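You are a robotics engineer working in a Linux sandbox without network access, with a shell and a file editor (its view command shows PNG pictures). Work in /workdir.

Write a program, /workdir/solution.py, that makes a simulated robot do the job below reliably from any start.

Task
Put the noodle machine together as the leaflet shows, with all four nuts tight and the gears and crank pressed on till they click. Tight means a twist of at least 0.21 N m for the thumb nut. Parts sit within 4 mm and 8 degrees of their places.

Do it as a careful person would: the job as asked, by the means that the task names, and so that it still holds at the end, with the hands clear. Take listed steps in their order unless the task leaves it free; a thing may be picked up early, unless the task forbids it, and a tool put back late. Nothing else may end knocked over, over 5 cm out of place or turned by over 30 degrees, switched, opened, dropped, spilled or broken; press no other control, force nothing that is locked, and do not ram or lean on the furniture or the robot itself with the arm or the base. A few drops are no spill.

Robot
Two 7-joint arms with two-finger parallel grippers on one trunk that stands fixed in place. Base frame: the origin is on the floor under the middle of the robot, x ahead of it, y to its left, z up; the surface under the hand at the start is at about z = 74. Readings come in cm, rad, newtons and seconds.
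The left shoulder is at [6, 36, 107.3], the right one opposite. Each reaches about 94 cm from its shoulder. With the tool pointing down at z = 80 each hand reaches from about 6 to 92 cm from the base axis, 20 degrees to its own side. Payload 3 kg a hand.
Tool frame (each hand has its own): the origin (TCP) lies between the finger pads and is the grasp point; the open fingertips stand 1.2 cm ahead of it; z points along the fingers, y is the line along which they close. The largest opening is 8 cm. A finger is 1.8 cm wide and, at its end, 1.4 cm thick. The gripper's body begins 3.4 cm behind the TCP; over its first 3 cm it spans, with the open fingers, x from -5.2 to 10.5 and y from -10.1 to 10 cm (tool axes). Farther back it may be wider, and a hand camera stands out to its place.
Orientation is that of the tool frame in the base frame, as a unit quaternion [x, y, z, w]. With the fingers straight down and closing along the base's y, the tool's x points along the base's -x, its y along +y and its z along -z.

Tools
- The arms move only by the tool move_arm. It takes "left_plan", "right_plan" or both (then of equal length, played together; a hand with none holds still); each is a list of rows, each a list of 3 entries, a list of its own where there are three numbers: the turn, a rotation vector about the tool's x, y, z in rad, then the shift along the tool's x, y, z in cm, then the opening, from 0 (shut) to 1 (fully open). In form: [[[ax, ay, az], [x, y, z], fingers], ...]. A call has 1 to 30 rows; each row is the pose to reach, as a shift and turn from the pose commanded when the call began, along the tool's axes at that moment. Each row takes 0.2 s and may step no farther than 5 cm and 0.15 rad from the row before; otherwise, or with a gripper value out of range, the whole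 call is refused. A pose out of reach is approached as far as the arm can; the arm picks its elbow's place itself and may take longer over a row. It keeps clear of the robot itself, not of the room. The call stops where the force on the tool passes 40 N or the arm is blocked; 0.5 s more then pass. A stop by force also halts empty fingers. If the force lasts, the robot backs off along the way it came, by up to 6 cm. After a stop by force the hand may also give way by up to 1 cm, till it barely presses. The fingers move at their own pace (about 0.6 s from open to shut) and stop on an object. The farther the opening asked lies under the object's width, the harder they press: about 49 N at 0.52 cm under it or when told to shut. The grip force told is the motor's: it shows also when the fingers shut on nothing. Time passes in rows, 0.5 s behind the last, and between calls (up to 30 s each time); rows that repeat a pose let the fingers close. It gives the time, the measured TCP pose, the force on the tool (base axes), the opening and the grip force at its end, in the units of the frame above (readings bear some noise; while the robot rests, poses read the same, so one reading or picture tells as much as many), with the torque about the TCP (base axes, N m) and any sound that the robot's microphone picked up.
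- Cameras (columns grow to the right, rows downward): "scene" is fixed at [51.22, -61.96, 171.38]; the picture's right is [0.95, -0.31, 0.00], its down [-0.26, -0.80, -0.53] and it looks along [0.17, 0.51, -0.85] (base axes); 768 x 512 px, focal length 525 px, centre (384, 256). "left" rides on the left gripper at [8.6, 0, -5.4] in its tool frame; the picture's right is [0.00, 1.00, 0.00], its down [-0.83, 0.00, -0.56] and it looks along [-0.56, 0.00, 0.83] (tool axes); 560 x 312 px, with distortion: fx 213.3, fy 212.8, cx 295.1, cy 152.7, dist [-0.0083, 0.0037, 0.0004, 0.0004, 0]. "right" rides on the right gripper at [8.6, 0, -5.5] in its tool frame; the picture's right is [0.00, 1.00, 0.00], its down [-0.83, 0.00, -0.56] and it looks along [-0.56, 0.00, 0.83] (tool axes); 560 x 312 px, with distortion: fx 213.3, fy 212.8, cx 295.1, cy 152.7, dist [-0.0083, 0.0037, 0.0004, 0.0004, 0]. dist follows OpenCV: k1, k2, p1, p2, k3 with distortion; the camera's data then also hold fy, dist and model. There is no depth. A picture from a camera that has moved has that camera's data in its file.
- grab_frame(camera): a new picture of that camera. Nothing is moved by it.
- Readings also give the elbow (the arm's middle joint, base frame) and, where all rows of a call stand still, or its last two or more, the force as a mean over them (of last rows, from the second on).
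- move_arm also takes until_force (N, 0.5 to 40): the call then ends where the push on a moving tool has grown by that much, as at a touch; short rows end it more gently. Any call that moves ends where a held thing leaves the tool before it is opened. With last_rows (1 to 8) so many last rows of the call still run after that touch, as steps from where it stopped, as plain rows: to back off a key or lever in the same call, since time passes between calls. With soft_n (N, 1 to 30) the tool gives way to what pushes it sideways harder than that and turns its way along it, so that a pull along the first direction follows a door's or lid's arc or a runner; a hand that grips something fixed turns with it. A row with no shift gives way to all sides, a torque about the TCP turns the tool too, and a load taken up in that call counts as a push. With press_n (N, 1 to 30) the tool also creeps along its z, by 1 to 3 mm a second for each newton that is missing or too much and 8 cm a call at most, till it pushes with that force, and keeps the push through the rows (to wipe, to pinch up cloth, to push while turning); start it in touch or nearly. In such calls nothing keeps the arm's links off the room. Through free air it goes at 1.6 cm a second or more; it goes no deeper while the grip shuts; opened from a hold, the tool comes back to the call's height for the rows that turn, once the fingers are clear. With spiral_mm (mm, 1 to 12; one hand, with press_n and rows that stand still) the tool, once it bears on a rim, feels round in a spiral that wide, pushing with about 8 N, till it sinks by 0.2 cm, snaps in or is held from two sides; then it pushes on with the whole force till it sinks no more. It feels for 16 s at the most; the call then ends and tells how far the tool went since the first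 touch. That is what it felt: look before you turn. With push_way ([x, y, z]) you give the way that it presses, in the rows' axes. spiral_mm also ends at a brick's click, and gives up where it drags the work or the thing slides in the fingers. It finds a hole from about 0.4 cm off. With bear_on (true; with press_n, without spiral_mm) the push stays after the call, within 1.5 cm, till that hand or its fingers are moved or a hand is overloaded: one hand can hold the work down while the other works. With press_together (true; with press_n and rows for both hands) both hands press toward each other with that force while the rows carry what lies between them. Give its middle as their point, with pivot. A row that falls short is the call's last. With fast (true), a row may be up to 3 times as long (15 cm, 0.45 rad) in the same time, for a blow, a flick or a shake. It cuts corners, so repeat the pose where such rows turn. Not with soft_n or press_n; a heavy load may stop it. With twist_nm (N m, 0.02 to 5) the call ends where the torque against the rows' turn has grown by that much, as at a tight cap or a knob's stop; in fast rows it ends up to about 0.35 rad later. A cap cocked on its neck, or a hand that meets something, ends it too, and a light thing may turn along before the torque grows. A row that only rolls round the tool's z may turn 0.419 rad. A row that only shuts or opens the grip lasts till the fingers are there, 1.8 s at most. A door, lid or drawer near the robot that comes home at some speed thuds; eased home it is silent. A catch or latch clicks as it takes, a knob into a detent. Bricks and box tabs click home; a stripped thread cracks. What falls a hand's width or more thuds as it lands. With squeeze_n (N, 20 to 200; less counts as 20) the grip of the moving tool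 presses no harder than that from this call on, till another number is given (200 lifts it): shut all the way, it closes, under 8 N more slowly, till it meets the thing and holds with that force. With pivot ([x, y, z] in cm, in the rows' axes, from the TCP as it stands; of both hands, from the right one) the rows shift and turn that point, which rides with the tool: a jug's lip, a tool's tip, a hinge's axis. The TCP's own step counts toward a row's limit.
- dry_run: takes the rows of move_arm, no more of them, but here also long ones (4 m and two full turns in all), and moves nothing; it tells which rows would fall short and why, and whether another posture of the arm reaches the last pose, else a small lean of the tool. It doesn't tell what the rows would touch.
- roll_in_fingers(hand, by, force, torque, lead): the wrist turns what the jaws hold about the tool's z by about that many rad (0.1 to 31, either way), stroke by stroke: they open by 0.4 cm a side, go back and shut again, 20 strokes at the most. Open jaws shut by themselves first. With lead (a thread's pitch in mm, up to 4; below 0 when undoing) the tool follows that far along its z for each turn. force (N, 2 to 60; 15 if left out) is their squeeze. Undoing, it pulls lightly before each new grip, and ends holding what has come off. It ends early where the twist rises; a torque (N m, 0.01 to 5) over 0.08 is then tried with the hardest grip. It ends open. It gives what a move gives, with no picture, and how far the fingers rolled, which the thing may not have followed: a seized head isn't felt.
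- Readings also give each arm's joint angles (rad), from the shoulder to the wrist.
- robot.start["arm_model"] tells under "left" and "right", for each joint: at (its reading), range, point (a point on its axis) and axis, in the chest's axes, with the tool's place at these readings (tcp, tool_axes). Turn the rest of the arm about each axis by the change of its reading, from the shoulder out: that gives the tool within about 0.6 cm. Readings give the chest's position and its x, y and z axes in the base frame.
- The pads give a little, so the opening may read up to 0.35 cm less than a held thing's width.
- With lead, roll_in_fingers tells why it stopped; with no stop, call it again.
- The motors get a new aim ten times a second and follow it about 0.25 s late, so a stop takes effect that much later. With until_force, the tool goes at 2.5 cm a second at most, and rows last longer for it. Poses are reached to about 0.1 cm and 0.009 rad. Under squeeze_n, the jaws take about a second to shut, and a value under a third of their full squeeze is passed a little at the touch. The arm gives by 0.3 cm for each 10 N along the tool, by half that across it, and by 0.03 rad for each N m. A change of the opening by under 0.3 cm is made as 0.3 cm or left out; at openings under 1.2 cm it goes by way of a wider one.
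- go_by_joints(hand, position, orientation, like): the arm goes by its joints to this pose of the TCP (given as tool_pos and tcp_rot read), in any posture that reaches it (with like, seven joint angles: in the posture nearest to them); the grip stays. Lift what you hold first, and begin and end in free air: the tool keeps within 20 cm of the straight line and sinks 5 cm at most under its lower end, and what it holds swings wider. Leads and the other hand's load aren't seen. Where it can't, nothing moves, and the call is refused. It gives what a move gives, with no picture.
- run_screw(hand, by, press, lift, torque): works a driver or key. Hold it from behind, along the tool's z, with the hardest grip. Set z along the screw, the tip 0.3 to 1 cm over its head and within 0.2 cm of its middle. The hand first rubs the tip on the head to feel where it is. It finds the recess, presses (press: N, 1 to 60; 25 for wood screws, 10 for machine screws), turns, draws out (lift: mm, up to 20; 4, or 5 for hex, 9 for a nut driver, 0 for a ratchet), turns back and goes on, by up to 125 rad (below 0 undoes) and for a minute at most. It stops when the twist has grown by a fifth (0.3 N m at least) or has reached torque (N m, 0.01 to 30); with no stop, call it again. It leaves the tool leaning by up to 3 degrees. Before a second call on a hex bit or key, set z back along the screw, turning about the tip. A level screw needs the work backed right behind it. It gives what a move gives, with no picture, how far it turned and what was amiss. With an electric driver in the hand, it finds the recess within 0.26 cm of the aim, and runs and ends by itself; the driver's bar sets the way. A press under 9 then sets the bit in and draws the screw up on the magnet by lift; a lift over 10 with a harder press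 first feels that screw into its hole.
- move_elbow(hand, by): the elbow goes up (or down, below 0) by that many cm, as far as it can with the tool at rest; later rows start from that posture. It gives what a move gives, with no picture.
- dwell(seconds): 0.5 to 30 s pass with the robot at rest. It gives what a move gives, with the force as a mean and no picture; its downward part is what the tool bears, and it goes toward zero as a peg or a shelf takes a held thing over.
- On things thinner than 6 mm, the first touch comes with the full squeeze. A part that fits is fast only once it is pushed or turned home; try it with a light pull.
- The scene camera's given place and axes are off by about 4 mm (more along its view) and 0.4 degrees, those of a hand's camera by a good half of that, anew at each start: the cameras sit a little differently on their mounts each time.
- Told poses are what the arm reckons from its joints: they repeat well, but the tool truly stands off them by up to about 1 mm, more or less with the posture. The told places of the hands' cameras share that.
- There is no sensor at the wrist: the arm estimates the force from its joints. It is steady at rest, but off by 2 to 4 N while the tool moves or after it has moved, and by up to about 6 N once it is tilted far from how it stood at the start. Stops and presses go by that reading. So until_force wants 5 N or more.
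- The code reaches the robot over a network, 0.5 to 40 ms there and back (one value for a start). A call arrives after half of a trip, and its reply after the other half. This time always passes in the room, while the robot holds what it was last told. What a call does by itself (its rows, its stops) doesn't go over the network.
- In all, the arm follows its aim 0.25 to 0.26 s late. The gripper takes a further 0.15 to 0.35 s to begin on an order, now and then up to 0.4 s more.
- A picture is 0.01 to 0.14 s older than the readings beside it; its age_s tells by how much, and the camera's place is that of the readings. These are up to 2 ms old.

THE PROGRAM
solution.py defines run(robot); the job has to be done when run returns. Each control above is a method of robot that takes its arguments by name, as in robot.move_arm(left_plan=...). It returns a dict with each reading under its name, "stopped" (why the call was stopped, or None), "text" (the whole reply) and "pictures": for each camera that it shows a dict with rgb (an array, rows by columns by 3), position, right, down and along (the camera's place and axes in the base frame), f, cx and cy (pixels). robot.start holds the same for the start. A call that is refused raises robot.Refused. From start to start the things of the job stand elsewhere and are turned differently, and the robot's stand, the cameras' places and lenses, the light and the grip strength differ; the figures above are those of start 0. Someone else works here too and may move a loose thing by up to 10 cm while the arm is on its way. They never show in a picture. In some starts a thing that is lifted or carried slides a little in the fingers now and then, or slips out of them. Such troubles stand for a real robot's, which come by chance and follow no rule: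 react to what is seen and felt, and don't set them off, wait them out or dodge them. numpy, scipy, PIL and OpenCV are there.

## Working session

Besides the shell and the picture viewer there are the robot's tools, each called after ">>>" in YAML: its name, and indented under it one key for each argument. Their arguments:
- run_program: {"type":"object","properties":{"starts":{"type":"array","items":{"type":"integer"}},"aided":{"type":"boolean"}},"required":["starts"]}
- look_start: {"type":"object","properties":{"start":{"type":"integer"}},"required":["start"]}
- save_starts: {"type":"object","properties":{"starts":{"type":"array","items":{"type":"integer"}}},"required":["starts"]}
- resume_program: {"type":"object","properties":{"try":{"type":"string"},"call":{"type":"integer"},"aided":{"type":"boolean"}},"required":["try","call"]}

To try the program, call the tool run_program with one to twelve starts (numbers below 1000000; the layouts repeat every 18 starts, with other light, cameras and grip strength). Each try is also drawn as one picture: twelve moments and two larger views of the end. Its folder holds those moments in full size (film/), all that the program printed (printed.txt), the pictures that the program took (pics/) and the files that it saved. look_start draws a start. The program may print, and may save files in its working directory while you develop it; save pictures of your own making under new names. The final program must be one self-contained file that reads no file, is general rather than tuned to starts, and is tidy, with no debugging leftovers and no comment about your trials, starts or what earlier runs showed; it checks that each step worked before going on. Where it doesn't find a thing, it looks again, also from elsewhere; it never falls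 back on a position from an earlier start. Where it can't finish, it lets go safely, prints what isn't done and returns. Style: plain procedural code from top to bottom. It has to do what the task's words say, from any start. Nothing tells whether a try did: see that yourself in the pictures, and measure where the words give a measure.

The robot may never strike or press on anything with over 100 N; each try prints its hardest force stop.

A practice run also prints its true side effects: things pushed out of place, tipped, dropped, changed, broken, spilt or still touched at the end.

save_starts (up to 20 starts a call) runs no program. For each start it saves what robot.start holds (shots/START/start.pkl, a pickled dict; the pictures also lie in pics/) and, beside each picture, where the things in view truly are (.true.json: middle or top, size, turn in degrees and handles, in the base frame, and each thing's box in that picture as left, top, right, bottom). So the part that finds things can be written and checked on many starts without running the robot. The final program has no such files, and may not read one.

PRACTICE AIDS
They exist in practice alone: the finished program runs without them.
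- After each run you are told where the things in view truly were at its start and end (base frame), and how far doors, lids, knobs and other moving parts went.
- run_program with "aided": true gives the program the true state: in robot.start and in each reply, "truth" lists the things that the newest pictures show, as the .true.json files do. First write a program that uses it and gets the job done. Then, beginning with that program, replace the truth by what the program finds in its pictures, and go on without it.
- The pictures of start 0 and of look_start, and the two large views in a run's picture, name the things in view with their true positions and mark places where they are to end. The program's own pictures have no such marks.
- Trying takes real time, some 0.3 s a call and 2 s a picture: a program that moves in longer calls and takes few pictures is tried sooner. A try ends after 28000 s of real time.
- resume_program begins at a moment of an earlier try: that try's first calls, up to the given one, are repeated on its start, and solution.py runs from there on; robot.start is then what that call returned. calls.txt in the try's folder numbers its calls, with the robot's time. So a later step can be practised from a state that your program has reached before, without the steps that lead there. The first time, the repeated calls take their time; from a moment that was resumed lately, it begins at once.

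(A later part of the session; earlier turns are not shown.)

```bash
mkdir -p /workdir/dev; cd /workdir; cat > dev/lib0.py <<'E'
import numpy as np, cv2, pickle, os, sys, time
from scipy.spatial.transform import Rotation as Rot
DOWN = np.diag([-1.0, 1.0, -1.0])
S = {}
def Rz(d): return Rot.from_euler('z', d, degrees=True).as_matrix()
def Ry(d): return Rot.from_euler('y', d, degrees=True).as_matrix()
def Rx(d): return Rot.from_euler('x', d, degrees=True).as_matrix()
def init(robot):
    S['robot']=robot; S['r']=robot.start; S['shots']=[]
    for h in ('left','right'):
        S[h]=dict(p=np.array(robot.start[h+'_tool_pos'],float),R=Rot.from_quat(robot.start[h+'_tcp_rot']).as_matrix(),g=min(1,robot.start[h+'_grip_width']/8))
def meas(h):
    r=S['r']; return np.array(r[h+'_tool_pos'],float),Rot.from_quat(r[h+'_tcp_rot']).as_matrix()
def move(h,p=None,R=None,g=None,step=4.5,hold=0,verbose=True,**kw):
    a=S[h]; p=a['p'] if p is None else np.array(p,float); R=a['R'] if R is None else R; g=a['g'] if g is None else g
    while True:
        d=a['R'].T@(p-a['p']); w=Rot.from_matrix(a['R'].T@R).as_rotvec()
        n=max(1,int(np.ceil(np.linalg.norm(d)/step)),int(np.ceil(np.linalg.norm(w)/0.14)))
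        m=min(n,30-hold)
        rows=[[list(map(float,w*k/n)),list(map(float,d*k/n)),float(g)] for k in range(1,m+1)]
        if m==n: rows+=[rows[-1]]*hold
        r=S['robot'].move_arm(**{h+'_plan':rows},**kw); S['r']=r
        a['p']=a['p']+a['R']@(d*m/n); a['R']=a['R']@Rot.from_rotvec(w*m/n).as_matrix(); a['g']=g
        mp,mR=meas(h)
        err=np.linalg.norm(mp-a['p'])
        if verbose: print(h,'cmd',a['p'].round(2),'meas',mp,'rot err',np.degrees(Rot.from_matrix(a['R'].T@mR).as_rotvec()).round(2),'F',r[h+'_ft_force'],'M',r[h+'_moment'],'w',r[h+'_grip_width'],r[h+'_finger_force'],'stopped',r['stopped'],'t',r['clock'])
        if r['stopped'] or err>0.5:
            print('   TEXT:',r['text'].split('\n')[0], '|', r['text'].split('chest axes')[-1][60:])
            a['p'],a['R']=mp,mR
            return r
        if m==n: return r
def snap(cam,tag=''):
    r=S['robot'].grab_frame(camera=cam); p=r['pictures'][cam]
    S['shots'].append(dict(p,tag=tag,cam=cam,truth=r.get('truth'),tool=(meas(cam) if cam!='scene' else None)))
    return p
def dump(name='shots.pkl'):
    pickle.dump(S['shots'],open(name,'wb'))
CAM_T=np.array([8.6,0,-5.45]); CAM_A=np.array([-0.5622,0,0.827])
def look_at(h,target,dist,R,**kw):
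    c=np.array(target,float)-R@CAM_A*dist
    return move(h,c-R@CAM_T,R,**kw)
E
cat > dev/e1.py <<'E'
def run(robot):
    init(robot)
    print(os.getcwd(), dir(robot))
    print(robot.start.get('truth'))
    move('left',[55,35,108],DOWN)
    print(S['r']['text']); print(S['r'].keys(), S['r']['pictures'].keys())
    R=Ry(-25)@DOWN
    def L(y,s): return np.array([103.6,y,74.3])+s*np.array([15.2,0,24.7])
    for y,s in [(-12,0.7),(-12,0.45),(-12,0.25),(-2,0.7),(-2,0.45),(-2,0.25)]:
        Rr=Rz(12)@R
        look_at('right',L(y,s),19 if s>0.3 else 21,Rr); snap('right')
    move('right',[60,-30,105],DOWN)
    for y,s in [(13,0.7),(13,0.45),(13,0.25),(4,0.7),(4,0.45)]:
        Rr=Rz(-12)@R
        look_at('left',L(y,s),19 if s>0.3 else 21,Rr); snap('left')
    dump()
E
cat dev/lib0.py dev/e1.py > solution.py
```

```text
(no output)
```

>>> run_program:
  starts: [0]
  aided: true

```text
start 0: the program ran to its end; ended at 20 s after 24 calls; force stops 0; side effects: none; picture: runs/003_start0/film.png
truly, at the start (base frame, cm): grooved roller middle [58.1, 27.9, 76.6], turned 4.0 degrees; grooved roller middle [64.9, 28.4, 76.6], turned 4.0 degrees; smooth roller middle [71.7, 28.8, 77.0], turned 4.0 degrees; long drive roller middle [78.5, 28.2, 77.0], turned 4.0 degrees; short keeper middle [60.7, -18.1, 75.9], turned -78.0 degrees; short keeper middle [59.4, -30.1, 75.9], turned -90.0 degrees; long keeper middle [57.0, -26.0, 75.9], turned -85.0 degrees; long keeper middle [57.2, -34.3, 75.9], turned -94.0 degrees; top strap middle [87.5, 22.1, 75.6], turned -92.0 degrees; top strap middle [92.1, 21.9, 75.6], turned -92.0 degrees; feed chute middle [89.8, -28.1, 75.2], turned -67.0 degrees; thumb nut middle [67.6, -17.4, 74.8], turned -80.0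 degrees; thumb nut middle [72.5, -30.6, 74.8], turned -93.0 degrees; thumb nut middle [68.3, -25.8, 74.8], turned -107.0 degrees; thumb nut middle [72.0, -43.1, 74.8], turned -83.0 degrees; small gear middle [74.2, -24.8, 75.1], turned -98.0 degrees
truly, at the end (base frame, cm): grooved roller middle [58.1, 27.9, 76.6], turned 4.0 degrees; grooved roller middle [64.9, 28.4, 76.6], turned 4.0 degrees; smooth roller middle [71.7, 28.8, 77.0], turned 4.0 degrees; long drive roller middle [78.5, 28.2, 77.0], turned 4.0 degrees; short keeper middle [60.7, -18.1, 75.9], turned -78.0 degrees; short keeper middle [59.4, -30.1, 75.9], turned -90.0 degrees; long keeper middle [57.0, -26.0, 75.9], turned -85.0 degrees; long keeper middle [57.2, -34.3, 75.9], turned -94.0 degrees; top strap middle [87.5, 22.1, 75.6], turned -92.0 degrees; top strap middle [92.1, 21.9, 75.6], turned -92.0 degrees; feed chute middle [89.8, -28.1, 75.2], turned -67.0 degrees; thumb nut middle [67.6, -17.4, 74.8], turned -80.0 degrees; thumb nut middle [72.5, -30.6, 74.8], turned -93.0 degrees; thumb nut middle [68.3, -25.8, 74.8], turned -107.0 degrees; thumb nut middle [72.0, -43.1, 74.8], turned -83.0 degrees; small gear middle [74.2, -24.8, 75.1], turned -98.0 degrees
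grip_width', 'left_finger_force', 'left_joint angles', 'left_elbow', 'right_tool_pos', 'right_tcp_rot', 'right_ft_force', 'right_moment', 'right_grip_width', 'right_finger_force', 'right_joint angles', 'right_elbow', "left joints allow a turn about the tool's z of", 'chest position', 'chest axes', 'truth', 'pictures']) dict_keys([])
right cmd [108.15 -13.29 100.01] meas [ 88.51 -16.37 103.91] rot err [0.93 8.57 4.22] F [-1.3, -0.7, -2.6] M [0.04, -0.19, -0.17] w 7.99 0.1 stopped None t 5.3
   TEXT: clock: 5.3 | 
right cmd [104.35 -13.29  93.84] meas [ 88.51 -16.36 103.83] rot err [0.91 8.69 4.22] F [-1.3, -0.7, -2.0] M [-0.01, -0.17, -0.15] w 7.99 0.1 stopped None t 6.1
   TEXT: clock: 6.1 | 
right cmd [ 99.63 -13.65  89.92] meas [ 88.66 -16.36 103.56] rot err [0.82 8.43 4.23] F [-1.0, 0.4, -2.5] M [-0.08, -0.11, -0.05] w 7.99 0.1 stopped None t 7.2
   TEXT: clock: 7.2 | 
right cmd [108.15  -3.29 100.01] meas [ 88.67 -16.24 103.58] rot err [0.96 8.22 4.2 ] F [-0.8, 1.1, -0.7] M [-0.11, -0.01, -0.15] w 7.99 0.0 stopped None t 8.0
   TEXT: clock: 8.0 | 
right cmd [104.35  -3.29  93.84] meas [ 88.74 -16.27 103.44] rot err [0.74 8.19 4.25] F [0.2, 1.7, -0.6] M [-0.16, 0.08, -0.19] w 7.99 0.0 stopped None t 8.7
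   TEXT: clock: 8.7 | 
right cmd [99.63 -3.65 89.92] meas [ 88.78 -16.05 103.21] rot err [0.64 8.2  3.8 ] F [-0.1, -0.1, -0.8] M [-0.03, 0.0, -0.08] w 7.99 0.0 stopped None t 9.5
   TEXT: clock: 9.5 | 
right cmd [ 60. -30. 105.] meas [ 60.06 -29.87 104.95] rot err [ 0.11 -0.34  0.23] F [0.3, 0.2, -1.2] M [-0.03, 0.12, -0.1] w 7.99 0.1 stopped None t 12.9
left cmd [108.15  14.29 100.01] meas [ 89.8   21.45 102.78] rot err [-0.79  8.56 -4.13] F [-0.1, -0.2, 1.0] M [0.04, -0.02, -0.06] w 7.99 0.0 stopped None t 15.8
   TEXT: clock: 15.8 | 
left cmd [104.35  14.29  93.84] meas [ 89.82  21.43 102.69] rot err [-0.79  8.56 -4.13] F [0.5, -0.5, 1.1] M [-0.02, 0.07, 0.13] w 7.99 0.1 stopped None t 16.8
   TEXT: clock: 16.8 | 
left cmd [99.63 14.65 89.92] meas [ 89.87  21.31 102.5 ] rot err [-0.94  8.44 -4.2 ] F [0.7, -0.4, 0.6] M [-0.03, 0.1, 0.08] w 7.99 0.1 stopped None t 17.7
   TEXT: clock: 17.7 | 
left cmd [108.15   5.29 100.01] meas [ 89.89  21.2  102.46] rot err [-0.81  8.32 -4.11] F [0.0, -0.7, 0.3] M [0.04, 0.15, -0.06] w 7.99 0.0 stopped None t 18.6
   TEXT: clock: 18.6 | 
left cmd [104.35   5.29  93.84] meas [ 89.89  21.1  102.39] rot err [-0.7   8.31 -4.14] F [0.4, -0.8, 0.7] M [0.03, 0.0, -0.01] w 7.99 0.0 stopped None t 20.2
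   TEXT: clock: 20.2 |
```

```bash
cd /workdir; ls -R runs/003_start0 | head -50; cut -c1-600 runs/003_start0/printed.txt | head -40; cat runs/003_start0/calls.txt | cut -c1-200 | head
```

```text
runs/003_start0:
calls.txt
film
film.png
pics
printed.txt
shots.pkl
solution.py

runs/003_start0/film:
00_0s.png
01_0s.png
02_5s.png
03_5s.png
04_5s.png
05_13s.png
06_13s.png
07_19s.png
08_19s.png
09_19s.png
10_20s.png
11_20s.png

runs/003_start0/pics:
000_left.json
000_left.png
000_right.json
000_right.png
000_scene.json
000_scene.png
004_right.json
004_right.png
006_right.json
006_right.png
008_right.json
008_right.png
010_right.json
010_right.png
012_right.json
012_right.png
014_right.json
014_right.png
018_left.json
018_left.png
020_left.json
020_left.png
022_left.json
022_left.png
025_left.json
025_left.png
/workdir/runs/003_start0 ['Refused', '__class__', '__delattr__', '__dict__', '__dir__', '__doc__', '__eq__', '__firstlineno__', '__format__', '__ge__', '__getattr__', '__getattribute__', '__getstate__', '__gt__', '__hash__', '__init__', '__init_subclass__', '__le__', '__lt__', '__module__', '__ne__', '__new__', '__reduce__', '__reduce_ex__', '__repr__', '__setattr__', '__sizeof__', '__static_attributes__', '__str__', '__subclasshook__', '__weakref__', '_answer', '_n', 'start']
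[{'name': 'grooved roller', 'centre': [58.1, 27.9, 76.6], 'size': [3.6, 3.6, 19.4], 'yaw': 4.0, 'tilt': 90, 'foot_top_z': [74.7, 78.5]}, {'name': 'grooved roller', 'centre': [64.9, 28.4, 76.6], 'size': [3.6, 3.6, 19.4], 'yaw': 4.0, 'tilt': 90, 'foot_top_z': [74.7, 78.5]}, {'name': 'smooth roller', 'centre': [71.7, 28.8, 77.0], 'size': [4.4, 4.4, 19.4], 'yaw': 4.0, 'tilt': 90, 'foot_top_z': [74.7, 79.3]}, {'name': 'long drive roller', 'centre': [78.5, 28.2, 77.0], 'size': [4.4, 4.4, 21.6], 'yaw': 4.0, 'tilt': 90, 'foot_top_z': [74.7, 79.3]}, {'name': 'short keeper', 'centre': [60.7, -18.1, 75.9
left cmd [ 55.  35. 108.] meas [ 55.02  34.99 107.96] rot err [0. 0. 0.] F [1.4, 0.0, 1.3] M [0.02, 0.18, 0.15] w 7.99 0.1 stopped None t 2.2
clock: 2.2
left_tool_pos: [55.02, 34.99, 107.96]
left_tcp_rot: [0.0, 1.0, 0.0, 0.0]
left_ft_force: [1.4, 0.0, 1.3]
left_moment: [0.02, 0.18, 0.15]
left_grip_width: 7.99
left_finger_force: 0.1
left_joint angles: [0.026, -0.176, -0.005, 2.248, 0.0, 1.07, 0.021]
left_elbow: [8.6, 35.99, 139.89]
right_tool_pos: [51.46, -22.13, 111.55]
right_tcp_rot: [0.0, 1.0, 0.0, 0.0]
right_ft_force: [0.6, 0.4, -1.8]
right_moment: [-0.07, 0.11, 0.03]
right_grip_width: 7.99
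right_finger_force: 0.0
right_joint angles: [0.159, -0.251, 0.127, 2.229, 0.035, 1.162, 0.269]
right_elbow: [5.91, -34.9, 139.9]
left joints allow a turn about the tool's z of: [3.665, -2.094]
chest position: [0.0, -0.01, 107.29]
chest axes: [[1.0, 0.0, 0.0], [0.0, 1.0, 0.0], [0.0, 0.0, 1.0]]
dict_keys(['stopped', 'text', 'clock', 'left_tool_pos', 'left_tcp_rot', 'left_ft_force', 'left_moment', 'left_grip_width', 'left_finger_force', 'left_joint angles', 'left_elbow', 'right_tool_pos', 'right_tcp_rot', 'right_ft_force', 'right_moment', 'right_grip_width', 'right_finger_force', 'right_joint angles', 'right_elbow', "left joints allow a turn about the tool's z of", 'chest position', 'chest axes', 'truth', 'pictures']) dict_keys([])
right cmd [108.15 -13.29 100.01] meas [ 88.51 -16.37 103.91] rot err [0.93 8.57 4.22] F [-1.3, -0.7, -2.6] M [0.04, -0.19, -0.17] w 7.99 0.1 stopped None t 5.3
   TEXT: clock: 5.3 | 
right cmd [104.35 -13.29  93.84] meas [ 88.51 -16.36 103.83] rot err [0.91 8.69 4.22] F [-1.3, -0.7, -2.0] M [-0.01, -0.17, -0.15] w 7.99 0.1 stopped None t 6.1
   TEXT: clock: 6.1 | 
right cmd [ 99.63 -13.65  89.92] meas [ 88.66 -16.36 103.56] rot err [0.82 8.43 4.23] F [-1.0, 0.4, -2.5] M [-0.08, -0.11, -0.05] w 7.99 0.1 stopped None t 7.2
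   TEXT: clock: 7.2 | 
right cmd [108.15  -3.29 100.01] meas [ 88.67 -16.24 103.58] rot err [0.96 8.22 4.2 ] F [-0.8, 1.1, -0.7] M [-0.11, -0.01, -0.15] w 7.99 0.0 stopped None t 8.0
   TEXT: clock: 8.0 | 
right cmd [104.35  -3.29  93.84] meas [ 88.74 -16.27 103.44] rot err [0.74 8.19 4.25] F [0.2, 1.7, -0.6] M [-0.16, 0.08, -0.19] w 7.99 0.0 stopped None t 8.7
   TEXT: clock: 8.7 | 
right cmd [99.63 -3.65 89.92] meas [ 88.78 -16.05 103.21] rot err [0.64 8.2  3.8 ] F [-0.1, -0.1, -0.8] M [-0.03, 0.0, -0.08] w 7.99 0.0 stopped None t 9.5
   TEXT: clock: 9.5 | 
right cmd [ 60. -30. 105.] meas [ 60.06 -29.87 104.95] rot err [ 0.11 -0.34  0.23] F [0.3, 0.2, -1.2] M [-0.03, 0.12, -0.1] w 7.99 0.1 stopped None t 12.9
left cmd [108.15  14.29 100.01] meas [ 89.8   21.45 102.78] rot err [-0.79  8.56 -4.13] F [-0.1, -0.2, 1.0] M [0.04, -0.02, -0.06] w 7.99 0.0 stopped None t 15.8
   TEXT: clock: 15.8 | 
left cmd [104.35  14.29  93.84] meas [ 89.82  21.43 102.69] rot err [-0.79  8.56 -4.13] F [0.5, -0.5, 1.1] M [-0.02, 0.07, 0.13] w 7.99 0.1 stopped None t 16.8
1 2.2 s move_arm
2 5.3 s move_arm
3 5.3 s grab_frame
4 6.1 s move_arm
5 6.1 s grab_frame
6 7.2 s move_arm
7 7.2 s grab_frame
8 8.0 s move_arm
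9 8.0 s grab_frame
10 8.7 s move_arm
```

```bash
cd /workdir; python3 -c "
import cv2,numpy as np
a=cv2.imread('runs/003_start0/pics/014_right.png')[::-1,::-1]
b=cv2.imread('runs/003_start0/pics/025_left.png')[::-1,::-1]
cv2.imwrite('pics/a.png',cv2.resize(np.vstack([a,b]),None,fx=2,fy=2,interpolation=cv2.INTER_CUBIC))
"
```

```text
(no output)
```

View /workdir/pics/a.png

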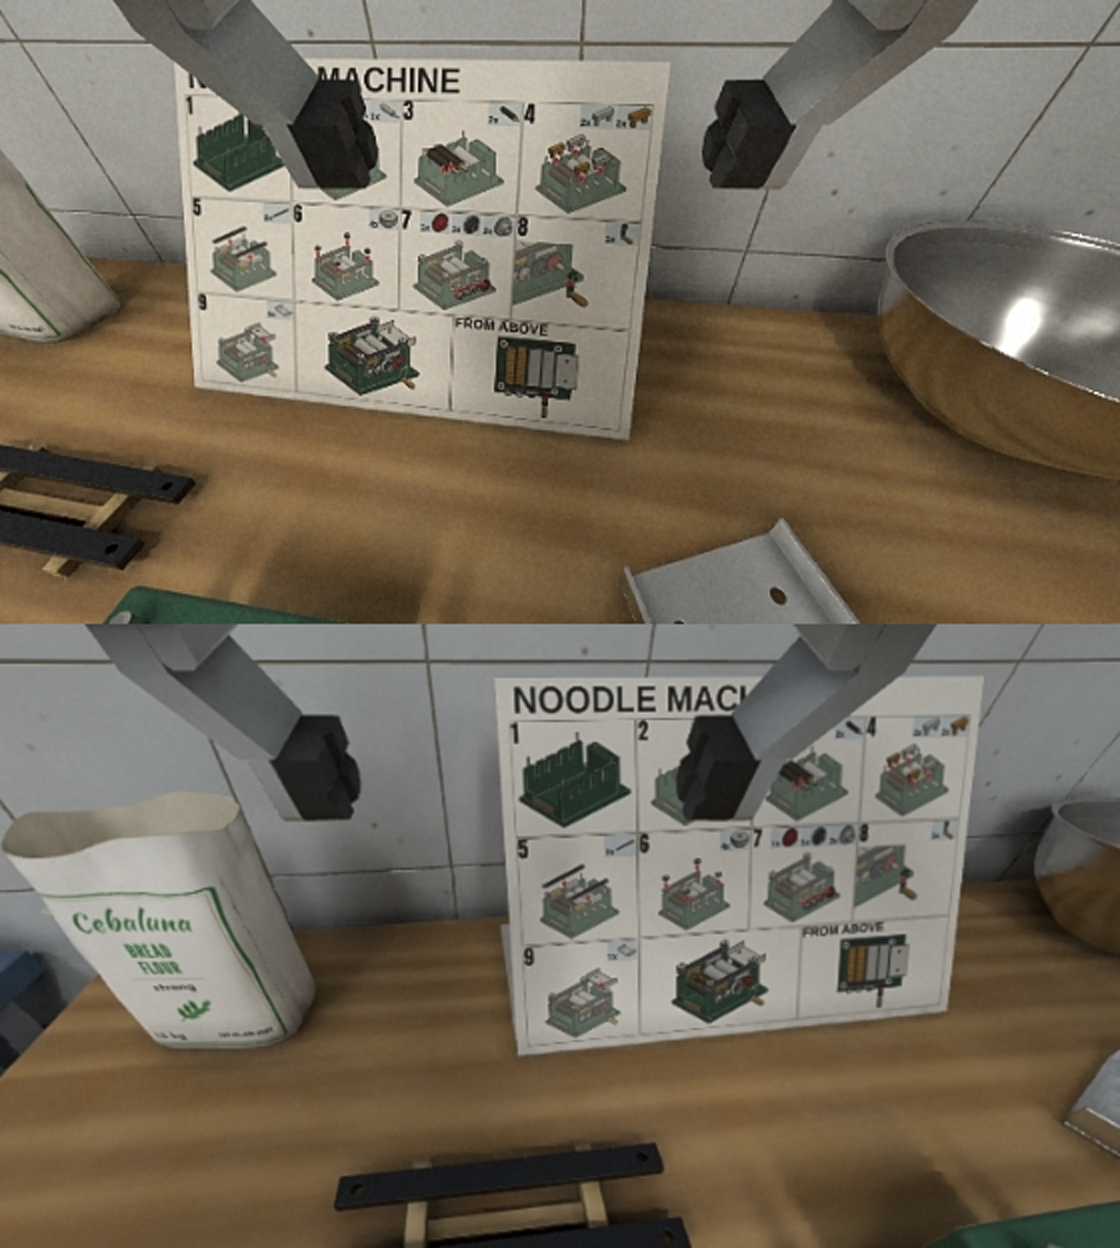

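```bash
cd /workdir; cat > dev/kin.py <<'E'
import numpy as np,pickle
from scipy.spatial.transform import Rotation as Rot
from scipy.optimize import least_squares
st=pickle.load(open('/workdir/shots/0/start.pkl','rb'))
M=st['arm_model']; CH=np.array(st['chest position'])
DOWN = np.diag([-1.0, 1.0, -1.0])
def Rz(d): return Rot.from_euler('z', d, degrees=True).as_matrix()
def Ry(d): return Rot.from_euler('y', d, degrees=True).as_matrix()
def Rx(d): return Rot.from_euler('x', d, degrees=True).as_matrix()
def fk(h,q,pts=False):
    m=M[h];R=np.eye(3);t=np.zeros(3);P=[]
    for i in range(7):
        a=np.array(m['axis'][i]);a/=np.linalg.norm(a);p=np.array(m['point'][i])
        P.append(R@p+t+CH)
        Ri=Rot.from_rotvec(a*(q[i]-m['at'][i])).as_matrix()
        t=t+R@(p-Ri@p);R=R@Ri
    if pts: return np.array(P)
    return R@np.array(m['tcp'])+t+CH,R@np.array(m['tool_axes']).T
def ik(h,p,R,q0=None,w=0.02):
    m=M[h];q0=np.array(m['at']) if q0 is None else np.array(q0);lo,hi=np.array(m['range']).T
    def f(q):
        a,b=fk(h,q);return np.r_[a-p,30*Rot.from_matrix(b.T@R).as_rotvec(),w*(q-q0)]
    r=least_squares(f,np.clip(q0,lo+1e-3,hi-1e-3),bounds=(lo,hi))
    return r.x,np.linalg.norm(r.fun[:6])
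if __name__=='__main__':
    for h in ('left','right'):
        print(fk(h,np.zeros(7),True).round(2),fk(h,np.zeros(7)))
    R=Ry(-90)@DOWN@Rz(180)
    for x in range(86,100,2):
        for yaw in (20,):
            print(x,ik('right',np.array([x,-10,88]),Rz(yaw)@R,[0.3,1,0,1,0,2.5,-3]))
E
python3 dev/kin.py
```

```text
[[  6.    35.99 107.29]
 [  6.    35.99 107.29]
 [  6.    35.99 138.89]
 [ 14.25  35.99 138.89]
 [  6.    35.99 177.28]
 [  6.    35.99 177.28]
 [ -2.81  35.99 187.99]] (array([ -2.80738086,  36.00008813, 197.98961498]), array([[ 1.00000016e+00, -1.36395668e-04, -1.50021910e-04],
       [ 1.36773696e-04,  1.00000017e+00,  1.20272280e-04],
       [ 1.49945434e-04, -1.20232721e-04,  1.00000034e+00]]))
[[  6.   -36.01 107.29]
 [  6.   -36.01 107.29]
 [  5.99 -36.01 138.89]
 [ 14.25 -36.02 138.89]
 [  6.   -36.01 177.29]
 [  6.   -36.01 177.29]
 [ -2.8  -36.01 187.99]] (array([ -2.80302163, -36.00729242, 197.98598447]), array([[ 1.00000003e+00,  1.48808502e-04, -2.36342050e-05],
       [-1.48788493e-04,  1.00000001e+00,  4.31916747e-07],
       [ 2.36542694e-05, -4.68399771e-07,  1.00000002e+00]]))
86 (array([ 0.26361201,  1.72788   ,  0.1171093 ,  0.43998012, -0.198596  ,
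       -0.57596   , -3.09259017]), np.float64(3.103120482467183))
88 (array([ 0.24647389,  1.72788   ,  0.1621622 ,  0.44042492, -0.23430364,
       -0.57596   , -3.10735248]), np.float64(1.2518778481707273))
90 (array([ 0.1143979 ,  1.72788   ,  0.68346622,  0.55574528, -0.51346547,
       -0.57596   , -3.40895536]), np.float64(0.7319549291016405))
92 (array([ 0.07923154,  1.72788   ,  0.80947474,  0.58052808, -0.55172261,
       -0.53147753, -3.5049746 ]), np.float64(2.2474590247325876))
94 (array([ 0.05903326,  1.72788   ,  0.89809048,  0.58853034, -0.56001665,
       -0.48307031, -3.58553627]), np.float64(3.787452839899667))
96 (array([ 0.04850443,  1.72788   ,  0.96160146,  0.58370472, -0.55710181,
       -0.43547739, -3.64774   ]), np.float64(5.342798343845092))
98 (array([ 0.04886101,  1.72788   ,  0.98144263,  0.55786802, -0.56913697,
       -0.39056695, -3.64774   ]), np.float64(6.935122328542018))
```

```bash
cd /workdir; cat > dev/t1.py <<'E'
from kin import *
from scipy.optimize import minimize
CAM_T=np.array([8.6,0,-5.45]); CAM_A=np.array([-0.5622,0,0.827]); CD=np.array([-0.827,0,-0.5622])
def L(y,s): return np.array([103.6,y,74.3])+s*np.array([15.2,0,24.7])
n=np.array([-0.85,0,0.523])
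for h,y in (('right',-12),('left',12)):
  for s in (0.15,0.45,0.7):
    for q7 in (0,-2.8):
        T=L(y,s);lo,hi=np.array(M[h]['range']).T;lo=lo+0.05;hi=hi-0.05;lo[3]=0.55
        def c(q):
            p,R=fk(h,q);cam=p+R@CAM_T;d=T-cam;z=d@(R@CAM_A);u=d@R[:,1]/z;v=d@(R@CD)/z
            cosn=-n@d/np.linalg.norm(d)
            return z/np.sqrt(max(cosn,0.1))+200*max(0,abs(u)-0.5)**2+400*max(0,abs(v+0.15)-0.2)**2+max(0,86-p[2])**2+max(0,86-cam[2])**2+max(0,92-fk(h,q,True)[5][2])**2+ 2*q[2]**2+2*q[4]**2
        r=minimize(c,[0.3,1.2,0,0.7,0,0.3,q7],bounds=list(zip(lo,hi)))
        p,R=fk(h,r.x);print(h,s,q7,round(r.fun,1),r.x.round(2),p.round(1),(p+R@CAM_T).round(1),R[:,2].round(2),R[:,0].round(2))
E
cd dev; python3 t1.py
```

```text
right 0.15 0 17.9 [ 0.24  1.42  0.16  0.56  0.1   0.51 -1.11] [92.7 -9.  85.9] [ 88.2 -18.1  85.9] [ 0.55  0.33 -0.77] [-0.17 -0.86 -0.49]
right 0.15 -2.8 18.0 [ 0.17  1.51  0.44  0.55  0.22  0.23 -3.28] [93.8 -9.1 85.7] [ 96.2 -13.8  94.4] [ 0.68  0.46 -0.56] [ 0.71 -0.26  0.65]
right 0.45 0 18.3 [ 0.34  1.47 -0.37  0.55 -0.2   0.33 -1.88] [ 95.6 -15.9  86.6] [ 95.5 -20.3  95.8] [ 0.78 -0.08 -0.62] [ 0.48 -0.56  0.67]
right 0.45 -2.8 18.1 [ 0.22  1.48  0.16  0.55 -0.14  0.19 -3.6 ] [ 94.6 -10.5  87.2] [93.8 -7.1 96.7] [ 0.76  0.26 -0.6 ] [0.39 0.56 0.73]
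right 0.7 0 -206.3 [ 0.97 -1.68  1.41  0.55 -0.52 -0.53 -3.22] [-56.6 -98.8  91.5] [-47.1 -97.8  88. ] [-0.63 -0.7  -0.33] [ 0.71 -0.34 -0.62]
right 0.7 -2.8 -209.0 [-2.13  1.58 -1.    0.55 -0.68 -0.39 -3.6 ] [ -49.6 -105.7   88.1] [ -39.7 -104.8   85.9] [-0.55 -0.76 -0.33] [ 0.8  -0.38 -0.46]
left 0.15 0 17.9 [ 0.24  1.42  0.16  0.55  0.11  0.52 -1.12] [92.7  9.1 85.9] [88.3 18.2 85.9] [ 0.54 -0.33 -0.77] [-0.17  0.86 -0.49]
left 0.15 -2.8 18.0 [ 0.17  1.51  0.44  0.55  0.22  0.23 -3.28] [93.8  9.  85.7] [96.2 13.8 94.4] [ 0.68 -0.46 -0.56] [0.71 0.26 0.65]
left 0.45 0 18.2 [ 0.34  1.47 -0.37  0.55 -0.2   0.33 -1.89] [95.6 15.9 86.6] [95.5 20.3 95.8] [ 0.78  0.08 -0.62] [0.48 0.56 0.67]
left 0.45 -2.8 -211.6 [-2.54  1.47  0.03  0.55  0.01  0.08  0.38] [-70.   89.1  90. ] [-60.9  86.8  85.9] [-0.7   0.5  -0.51] [ 0.61  0.06 -0.79]
left 0.7 0 -210.8 [ 0.3  -1.68 -1.56  0.55  0.15  0.11 -0.41] [-71.5  88.7  96.9] [-61.4  89.   95.7] [-0.57  0.82 -0.06] [ 0.82  0.55 -0.18]
left 0.7 -2.8 -209.0 [-2.13  1.58 -1.    0.55 -0.68 -0.39 -3.6 ] [-49.7 105.6  88.1] [-39.7 104.8  85.9] [-0.55  0.76 -0.33] [ 0.8   0.38 -0.46]
```

```bash
cd /workdir; cat > dev/e2.py <<'E'
def fk(h,q):
    st=S['robot'].start;m=st['arm_model'][h];R=np.eye(3);t=np.zeros(3)
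    for i in range(7):
        a=np.array(m['axis'][i]);a/=np.linalg.norm(a);p=np.array(m['point'][i])
        Ri=Rot.from_rotvec(a*(q[i]-m['at'][i])).as_matrix()
        t=t+R@(p-Ri@p);R=R@Ri
    return R@np.array(m['tcp'])+t+np.array(st['chest position']),R@np.array(m['tool_axes']).T
def joints(h,q):
    p,R=fk(h,q)
    try:
        r=S['robot'].go_by_joints(hand=h,position=list(map(float,p)),orientation=list(map(float,Rot.from_matrix(R).as_quat())),like=list(map(float,q)))
    except S['robot'].Refused as e:
        print('refused',e);return
    S['r']=r;S[h]['p'],S[h]['R']=meas(h);print(h,p.round(1),r[h+'_tool_pos'],r[h+'_joint angles'],r['stopped'],r['clock'])
def run(robot):
    init(robot)
    move('left',[55,35,108],DOWN)
    for h,o in (('right','left'),('left','right')):
        joints(h,[0.2,0.6,0,1.3,0,1.0,-1.5])
        joints(h,[0.25,1.1,0,0.7,0,0.5,-3.0])
        for q in ([0.25,1.42,0.1,0.55,0,0.2,-3.1],[0.32,1.45,0.1,0.55,0,0.15,-3.1],[0.4,1.45,0.1,0.55,0,0.1,-3.0],[0.25,1.5,0.1,0.52,0,0.2,-3.1],[0.2,1.45,0.1,0.52,0,0.0,-3.2],[0.3,1.45,0.1,0.52,0,-0.1,-3.1],[0.38,1.45,0.1,0.52,0,-0.2,-3.0],[0.22,1.42,0.1,0.52,0,-0.25,-3.1]):
            joints(h,q); robot.dwell(seconds=0.5); snap(h,'leaf')
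        joints(h,[0.2,0.6,0,1.3,0,1.0,-1.5])
        joints(h,[0.0,0.0,0,2.0,0,1.14,0])
    dump()
E
cat dev/lib0.py dev/e2.py > solution.py
```

```text
(no output)
```

>>> run_program:
  starts: [0]

```text
start 0: the program ran to its end; ended at 60 s after 57 calls; force stops 0; side effects: none; picture: runs/004_start0/film.png
truly, at the start (base frame, cm): grooved roller middle [58.1, 27.9, 76.6], turned 4.0 degrees; grooved roller middle [64.9, 28.4, 76.6], turned 4.0 degrees; smooth roller middle [71.7, 28.8, 77.0], turned 4.0 degrees; long drive roller middle [78.5, 28.2, 77.0], turned 4.0 degrees; short keeper middle [60.7, -18.1, 75.9], turned -78.0 degrees; short keeper middle [59.4, -30.1, 75.9], turned -90.0 degrees; long keeper middle [57.0, -26.0, 75.9], turned -85.0 degrees; long keeper middle [57.2, -34.3, 75.9], turned -94.0 degrees; top strap middle [87.5, 22.1, 75.6], turned -92.0 degrees; top strap middle [92.1, 21.9, 75.6], turned -92.0 degrees; feed chute middle [89.8, -28.1, 75.2], turned -67.0 degrees; thumb nut middle [67.6, -17.4, 74.8], turned -80.0 degrees; thumb nut middle [72.5, -30.6, 74.8], turned -93.0 degrees; thumb nut middle [68.3, -25.8, 74.8], turned -107.0 degrees; thumb nut middle [72.0, -43.1, 74.8], turned -83.0 degrees; small gear middle [74.2, -24.8, 75.1], turned -98.0 degrees
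truly, at the end (base frame, cm): grooved roller middle [58.1, 27.9, 76.6], turned 4.0 degrees; grooved roller middle [64.9, 28.4, 76.6], turned 4.0 degrees; smooth roller middle [71.7, 28.8, 77.0], turned 4.0 degrees; long drive roller middle [78.5, 28.2, 77.0], turned 4.0 degrees; short keeper middle [60.7, -18.1, 75.9], turned -78.0 degrees; short keeper middle [59.4, -30.1, 75.9], turned -90.0 degrees; long keeper middle [57.0, -26.0, 75.9], turned -85.0 degrees; long keeper middle [57.2, -34.3, 75.9], turned -94.0 degrees; top strap middle [87.5, 22.1, 75.6], turned -92.0 degrees; top strap middle [92.1, 21.9, 75.6], turned -92.0 degrees; feed chute middle [89.8, -28.1, 75.2], turned -67.0 degrees; thumb nut middle [67.6, -17.4, 74.8], turned -80.0 degrees; thumb nut middle [72.5, -30.6, 74.8], turned -93.0 degrees; thumb nut middle [68.3, -25.8, 74.8], turned -107.0 degrees; thumb nut middle [72.0, -43.1, 74.8], turned -83.0 degrees; small gear middle [74.2, -24.8, 75.1], turned -98.0 degrees
.009, -1.496] None 5.2
right [ 95.6 -13.1 106.4] [95.57, -13.12, 106.39] [0.239, 1.098, 0.028, 0.705, -0.033, 0.497, -2.991] None 8.0
right [ 95.5 -10.2  92.3] [95.52, -10.18, 92.33] [0.243, 1.431, 0.122, 0.532, -0.044, 0.208, -3.077] None 9.4
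right [93.2 -4.2 90.6] [93.19, -4.04, 90.64] [0.311, 1.452, 0.12, 0.55, -0.072, 0.148, -3.053] None 11.3
right [90.6  2.7 91.7] [90.64, 2.69, 91.8] [0.389, 1.454, 0.126, 0.545, -0.068, 0.099, -2.958] None 13.2
right [ 94.5 -10.6  86.7] [94.57, -10.7, 86.61] [0.225, 1.513, 0.171, 0.501, -0.105, 0.208, -3.065] None 15.2
right [ 97.1 -15.2  95.8] [97.07, -15.21, 95.78] [0.19, 1.435, 0.122, 0.55, -0.035, -0.014, -3.185] None 17.4
right [94.5 -6.5 98. ] [94.52, -6.44, 97.94] [0.297, 1.456, 0.101, 0.513, -0.03, -0.099, -3.068] None 19.4
right [ 91.7   0.2 100.2] [91.68, 0.22, 100.13] [0.374, 1.442, 0.108, 0.536, -0.026, -0.201, -2.981] None 21.3
right [ 96.2 -14.1 104.1] [96.19, -14.26, 104.21] [0.206, 1.382, 0.14, 0.59, -0.003, -0.279, -3.136] None 23.4
right [ 81.6 -20.7 106.1] [81.59, -20.68, 106.13] [0.188, 0.6, 0.016, 1.3, -0.007, 1.0, -1.496] None 27.3
right [ 61.4 -36.  109.7] [61.39, -36.03, 109.71] [0.028, -0.003, -0.028, 2.005, -0.002, 1.134, 0.003] None 30.1
left [ 81.6  20.7 106.1] [81.65, 20.62, 106.11] [0.19, 0.6, 0.016, 1.302, -0.012, 0.997, -1.494] None 33.6
left [ 95.6  13.1 106.4] [95.58, 13.09, 106.36] [0.239, 1.096, 0.028, 0.707, -0.03, 0.494, -2.995] None 36.3
left [95.5 10.1 92.3] [95.47, 10.13, 92.5] [0.241, 1.407, 0.12, 0.574, -0.042, 0.187, -3.079] None 37.6
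left [93.3  4.1 90.6] [93.25, 4.26, 90.62] [0.304, 1.44, 0.133, 0.571, -0.068, 0.147, -3.065] None 40.2
left [90.6 -2.7 91.7] [90.63, -2.63, 91.66] [0.387, 1.454, 0.127, 0.548, -0.066, 0.099, -2.964] None 42.2
left [94.6 10.6 86.7] [94.59, 10.74, 86.61] [0.225, 1.508, 0.164, 0.513, -0.106, 0.202, -3.06] None 44.2
left [97.1 15.2 95.8] [97.18, 15.35, 95.79] [0.19, 1.463, 0.127, 0.496, -0.035, 0.016, -3.196] None 46.2
left [94.5  6.4 98. ] [94.53, 6.43, 98.01] [0.3, 1.464, 0.091, 0.496, -0.024, -0.089, -3.061] None 48.3
left [ 91.7  -0.2 100.2] [91.71, -0.01, 100.07] [0.374, 1.44, 0.103, 0.541, -0.021, -0.209, -2.985] None 50.3
left [ 96.2  14.  104.1] [96.28, 14.17, 103.99] [0.209, 1.436, 0.161, 0.496, 0.0, -0.237, -3.157] None 52.3
left [ 81.6  20.7 106.1] [81.64, 20.61, 106.11] [0.195, 0.6, 0.007, 1.302, -0.003, 0.993, -1.496] None 57.0
left [ 61.4  36.  109.7] [61.39, 36.01, 109.69] [0.052, -0.002, -0.052, 2.004, 0.0, 1.136, 0.003] None 59.8
```

```bash
cd /workdir; cat > dev/leaf.py <<'E'
import pickle,numpy as np,cv2
sh=pickle.load(open('/workdir/runs/004_start0/shots.pkl','rb'))
def proj(c,P):
    d=P-c['position'];z=d@c['along'];x=d@c['right']/z;y=d@c['down']/z
    k1,k2,p1,p2,_=c['dist'];r2=x*x+y*y;k=1+k1*r2+k2*r2*r2
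    return np.stack([(x*k+2*p1*x*y+p2*(r2+2*x*x))*c['f']+c['cx'],(y*k+p1*(r2+2*y*y)+2*p2*x*y)*c['fy']+c['cy']],-1),z
s=40
U,V=np.meshgrid(np.arange(-24*s,24*s)/s,np.arange(-1*s,32*s)/s)
eu=np.array([-1.5,-44,0]);eu/=np.linalg.norm(eu);ev=np.array([15.2,-0.5,24.7]);ev/=np.linalg.norm(ev)
P=np.array([103.6,0.3,74.3])+U[...,None]*eu+(31-V)[...,None]*ev
ims=[];ws=[]
for c in sh:
    uv,z=proj(c,P);uv=uv.astype(np.float32)
    im=cv2.remap(c['rgb'][...,::-1],uv[...,0],uv[...,1],cv2.INTER_CUBIC)
    m=np.full((312,560),255,np.uint8);m[:2]=0;m[-2:]=0;m[:,:2]=0;m[:,-2:]=0
    cv2.fillPoly(m,[np.array([(165,212),(212,212),(212,275),(160,312),(95,312),(140,250)]),np.array([(425,212),(375,212),(375,275),(430,312),(495,312),(450,250)])],0)
    w=cv2.remap(m,uv[...,0],uv[...,1],cv2.INTER_NEAREST)/255.*(20/z)**6
    ims.append(im);ws.append(w.astype(np.float32))
# local fuse per panel
def panel(x0,y0,x1,y1):
    sl=np.s_[y0:y1,x0:x1]
    sc=[w[sl].min() for w in ws];o=np.argsort(sc)[::-1];ref=cv2.cvtColor(ims[o[0]][sl],6).astype(np.float32)
    acc=0;W=0
    for i in o:
        if sc[i]<0.3*sc[o[0]]:break
        g=cv2.cvtColor(ims[i][sl],6).astype(np.float32);H=np.eye(3,dtype=np.float32)
        (dx,dy),_=cv2.phaseCorrelate(ref,g);H[0,2]=dx;H[1,2]=dy
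        try: cc,H=cv2.findTransformECC(ref,g,H,cv2.MOTION_HOMOGRAPHY,(3,60,1e-5),None,5)
        except: continue
        if cc<0.93: continue
        H=np.array([[1,0,x0],[0,1,y0],[0,0,1]])@H
        acc=acc+sc[i]*cv2.warpPerspective(ims[i],H,(x1-x0,y1-y0),flags=cv2.INTER_CUBIC|cv2.WARP_INVERSE_MAP).astype(np.float32);W+=sc[i]
    a=acc/W
    a=a+1.5*(a-cv2.GaussianBlur(a,(0,0),3.5))
    a=(np.clip(a/np.percentile(a,97),0,1)**0.75*255).astype(np.uint8)
    return a
b=np.argmax(np.array(ws),0)
out=np.take_along_axis(np.array(ims),b[None,...,None],0)[0]
cv2.imwrite('/workdir/pics/a.png',cv2.resize(out,None,fx=.6,fy=.6,interpolation=cv2.INTER_AREA))
if __name__=='__main__':
    pass
E
python3 dev/leaf.py
```

```text
(no output)
```

View /workdir/pics/a.png

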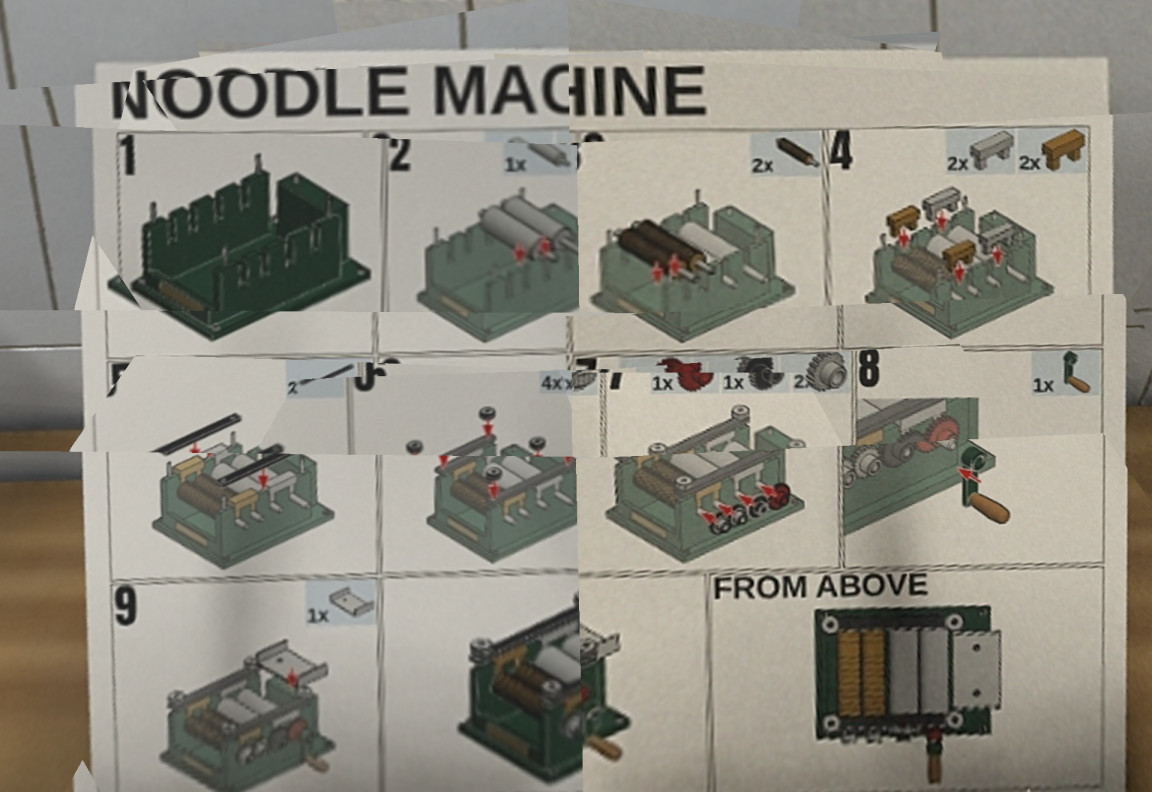

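```bash
cd /workdir; cat > dev/leaf2.py <<'E'
from leaf import *
def enh(a):
    a=a.astype(np.float32);a=a+1.0*(a-cv2.GaussianBlur(a,(0,0),3));return (np.clip(a/np.percentile(a,97),0,1)**0.7*255).astype(np.uint8)
r1=np.hstack([enh(ims[0][560:980,1000:1900]),enh(ims[1][560:980,1000:1900])])
r2=np.hstack([enh(ims[3][920:1320,1000:1900]),enh(ims[2][920:1320,600:1500])])
r3=np.hstack([enh(ims[4][200:620,1000:1900]),enh(ims[9][900:1320,100:1000])])
cv2.imwrite('/workdir/pics/a.png',np.vstack([r1,r2,r3]))
E
cd dev; python3 leaf2.py
```

```text
(no output)
```

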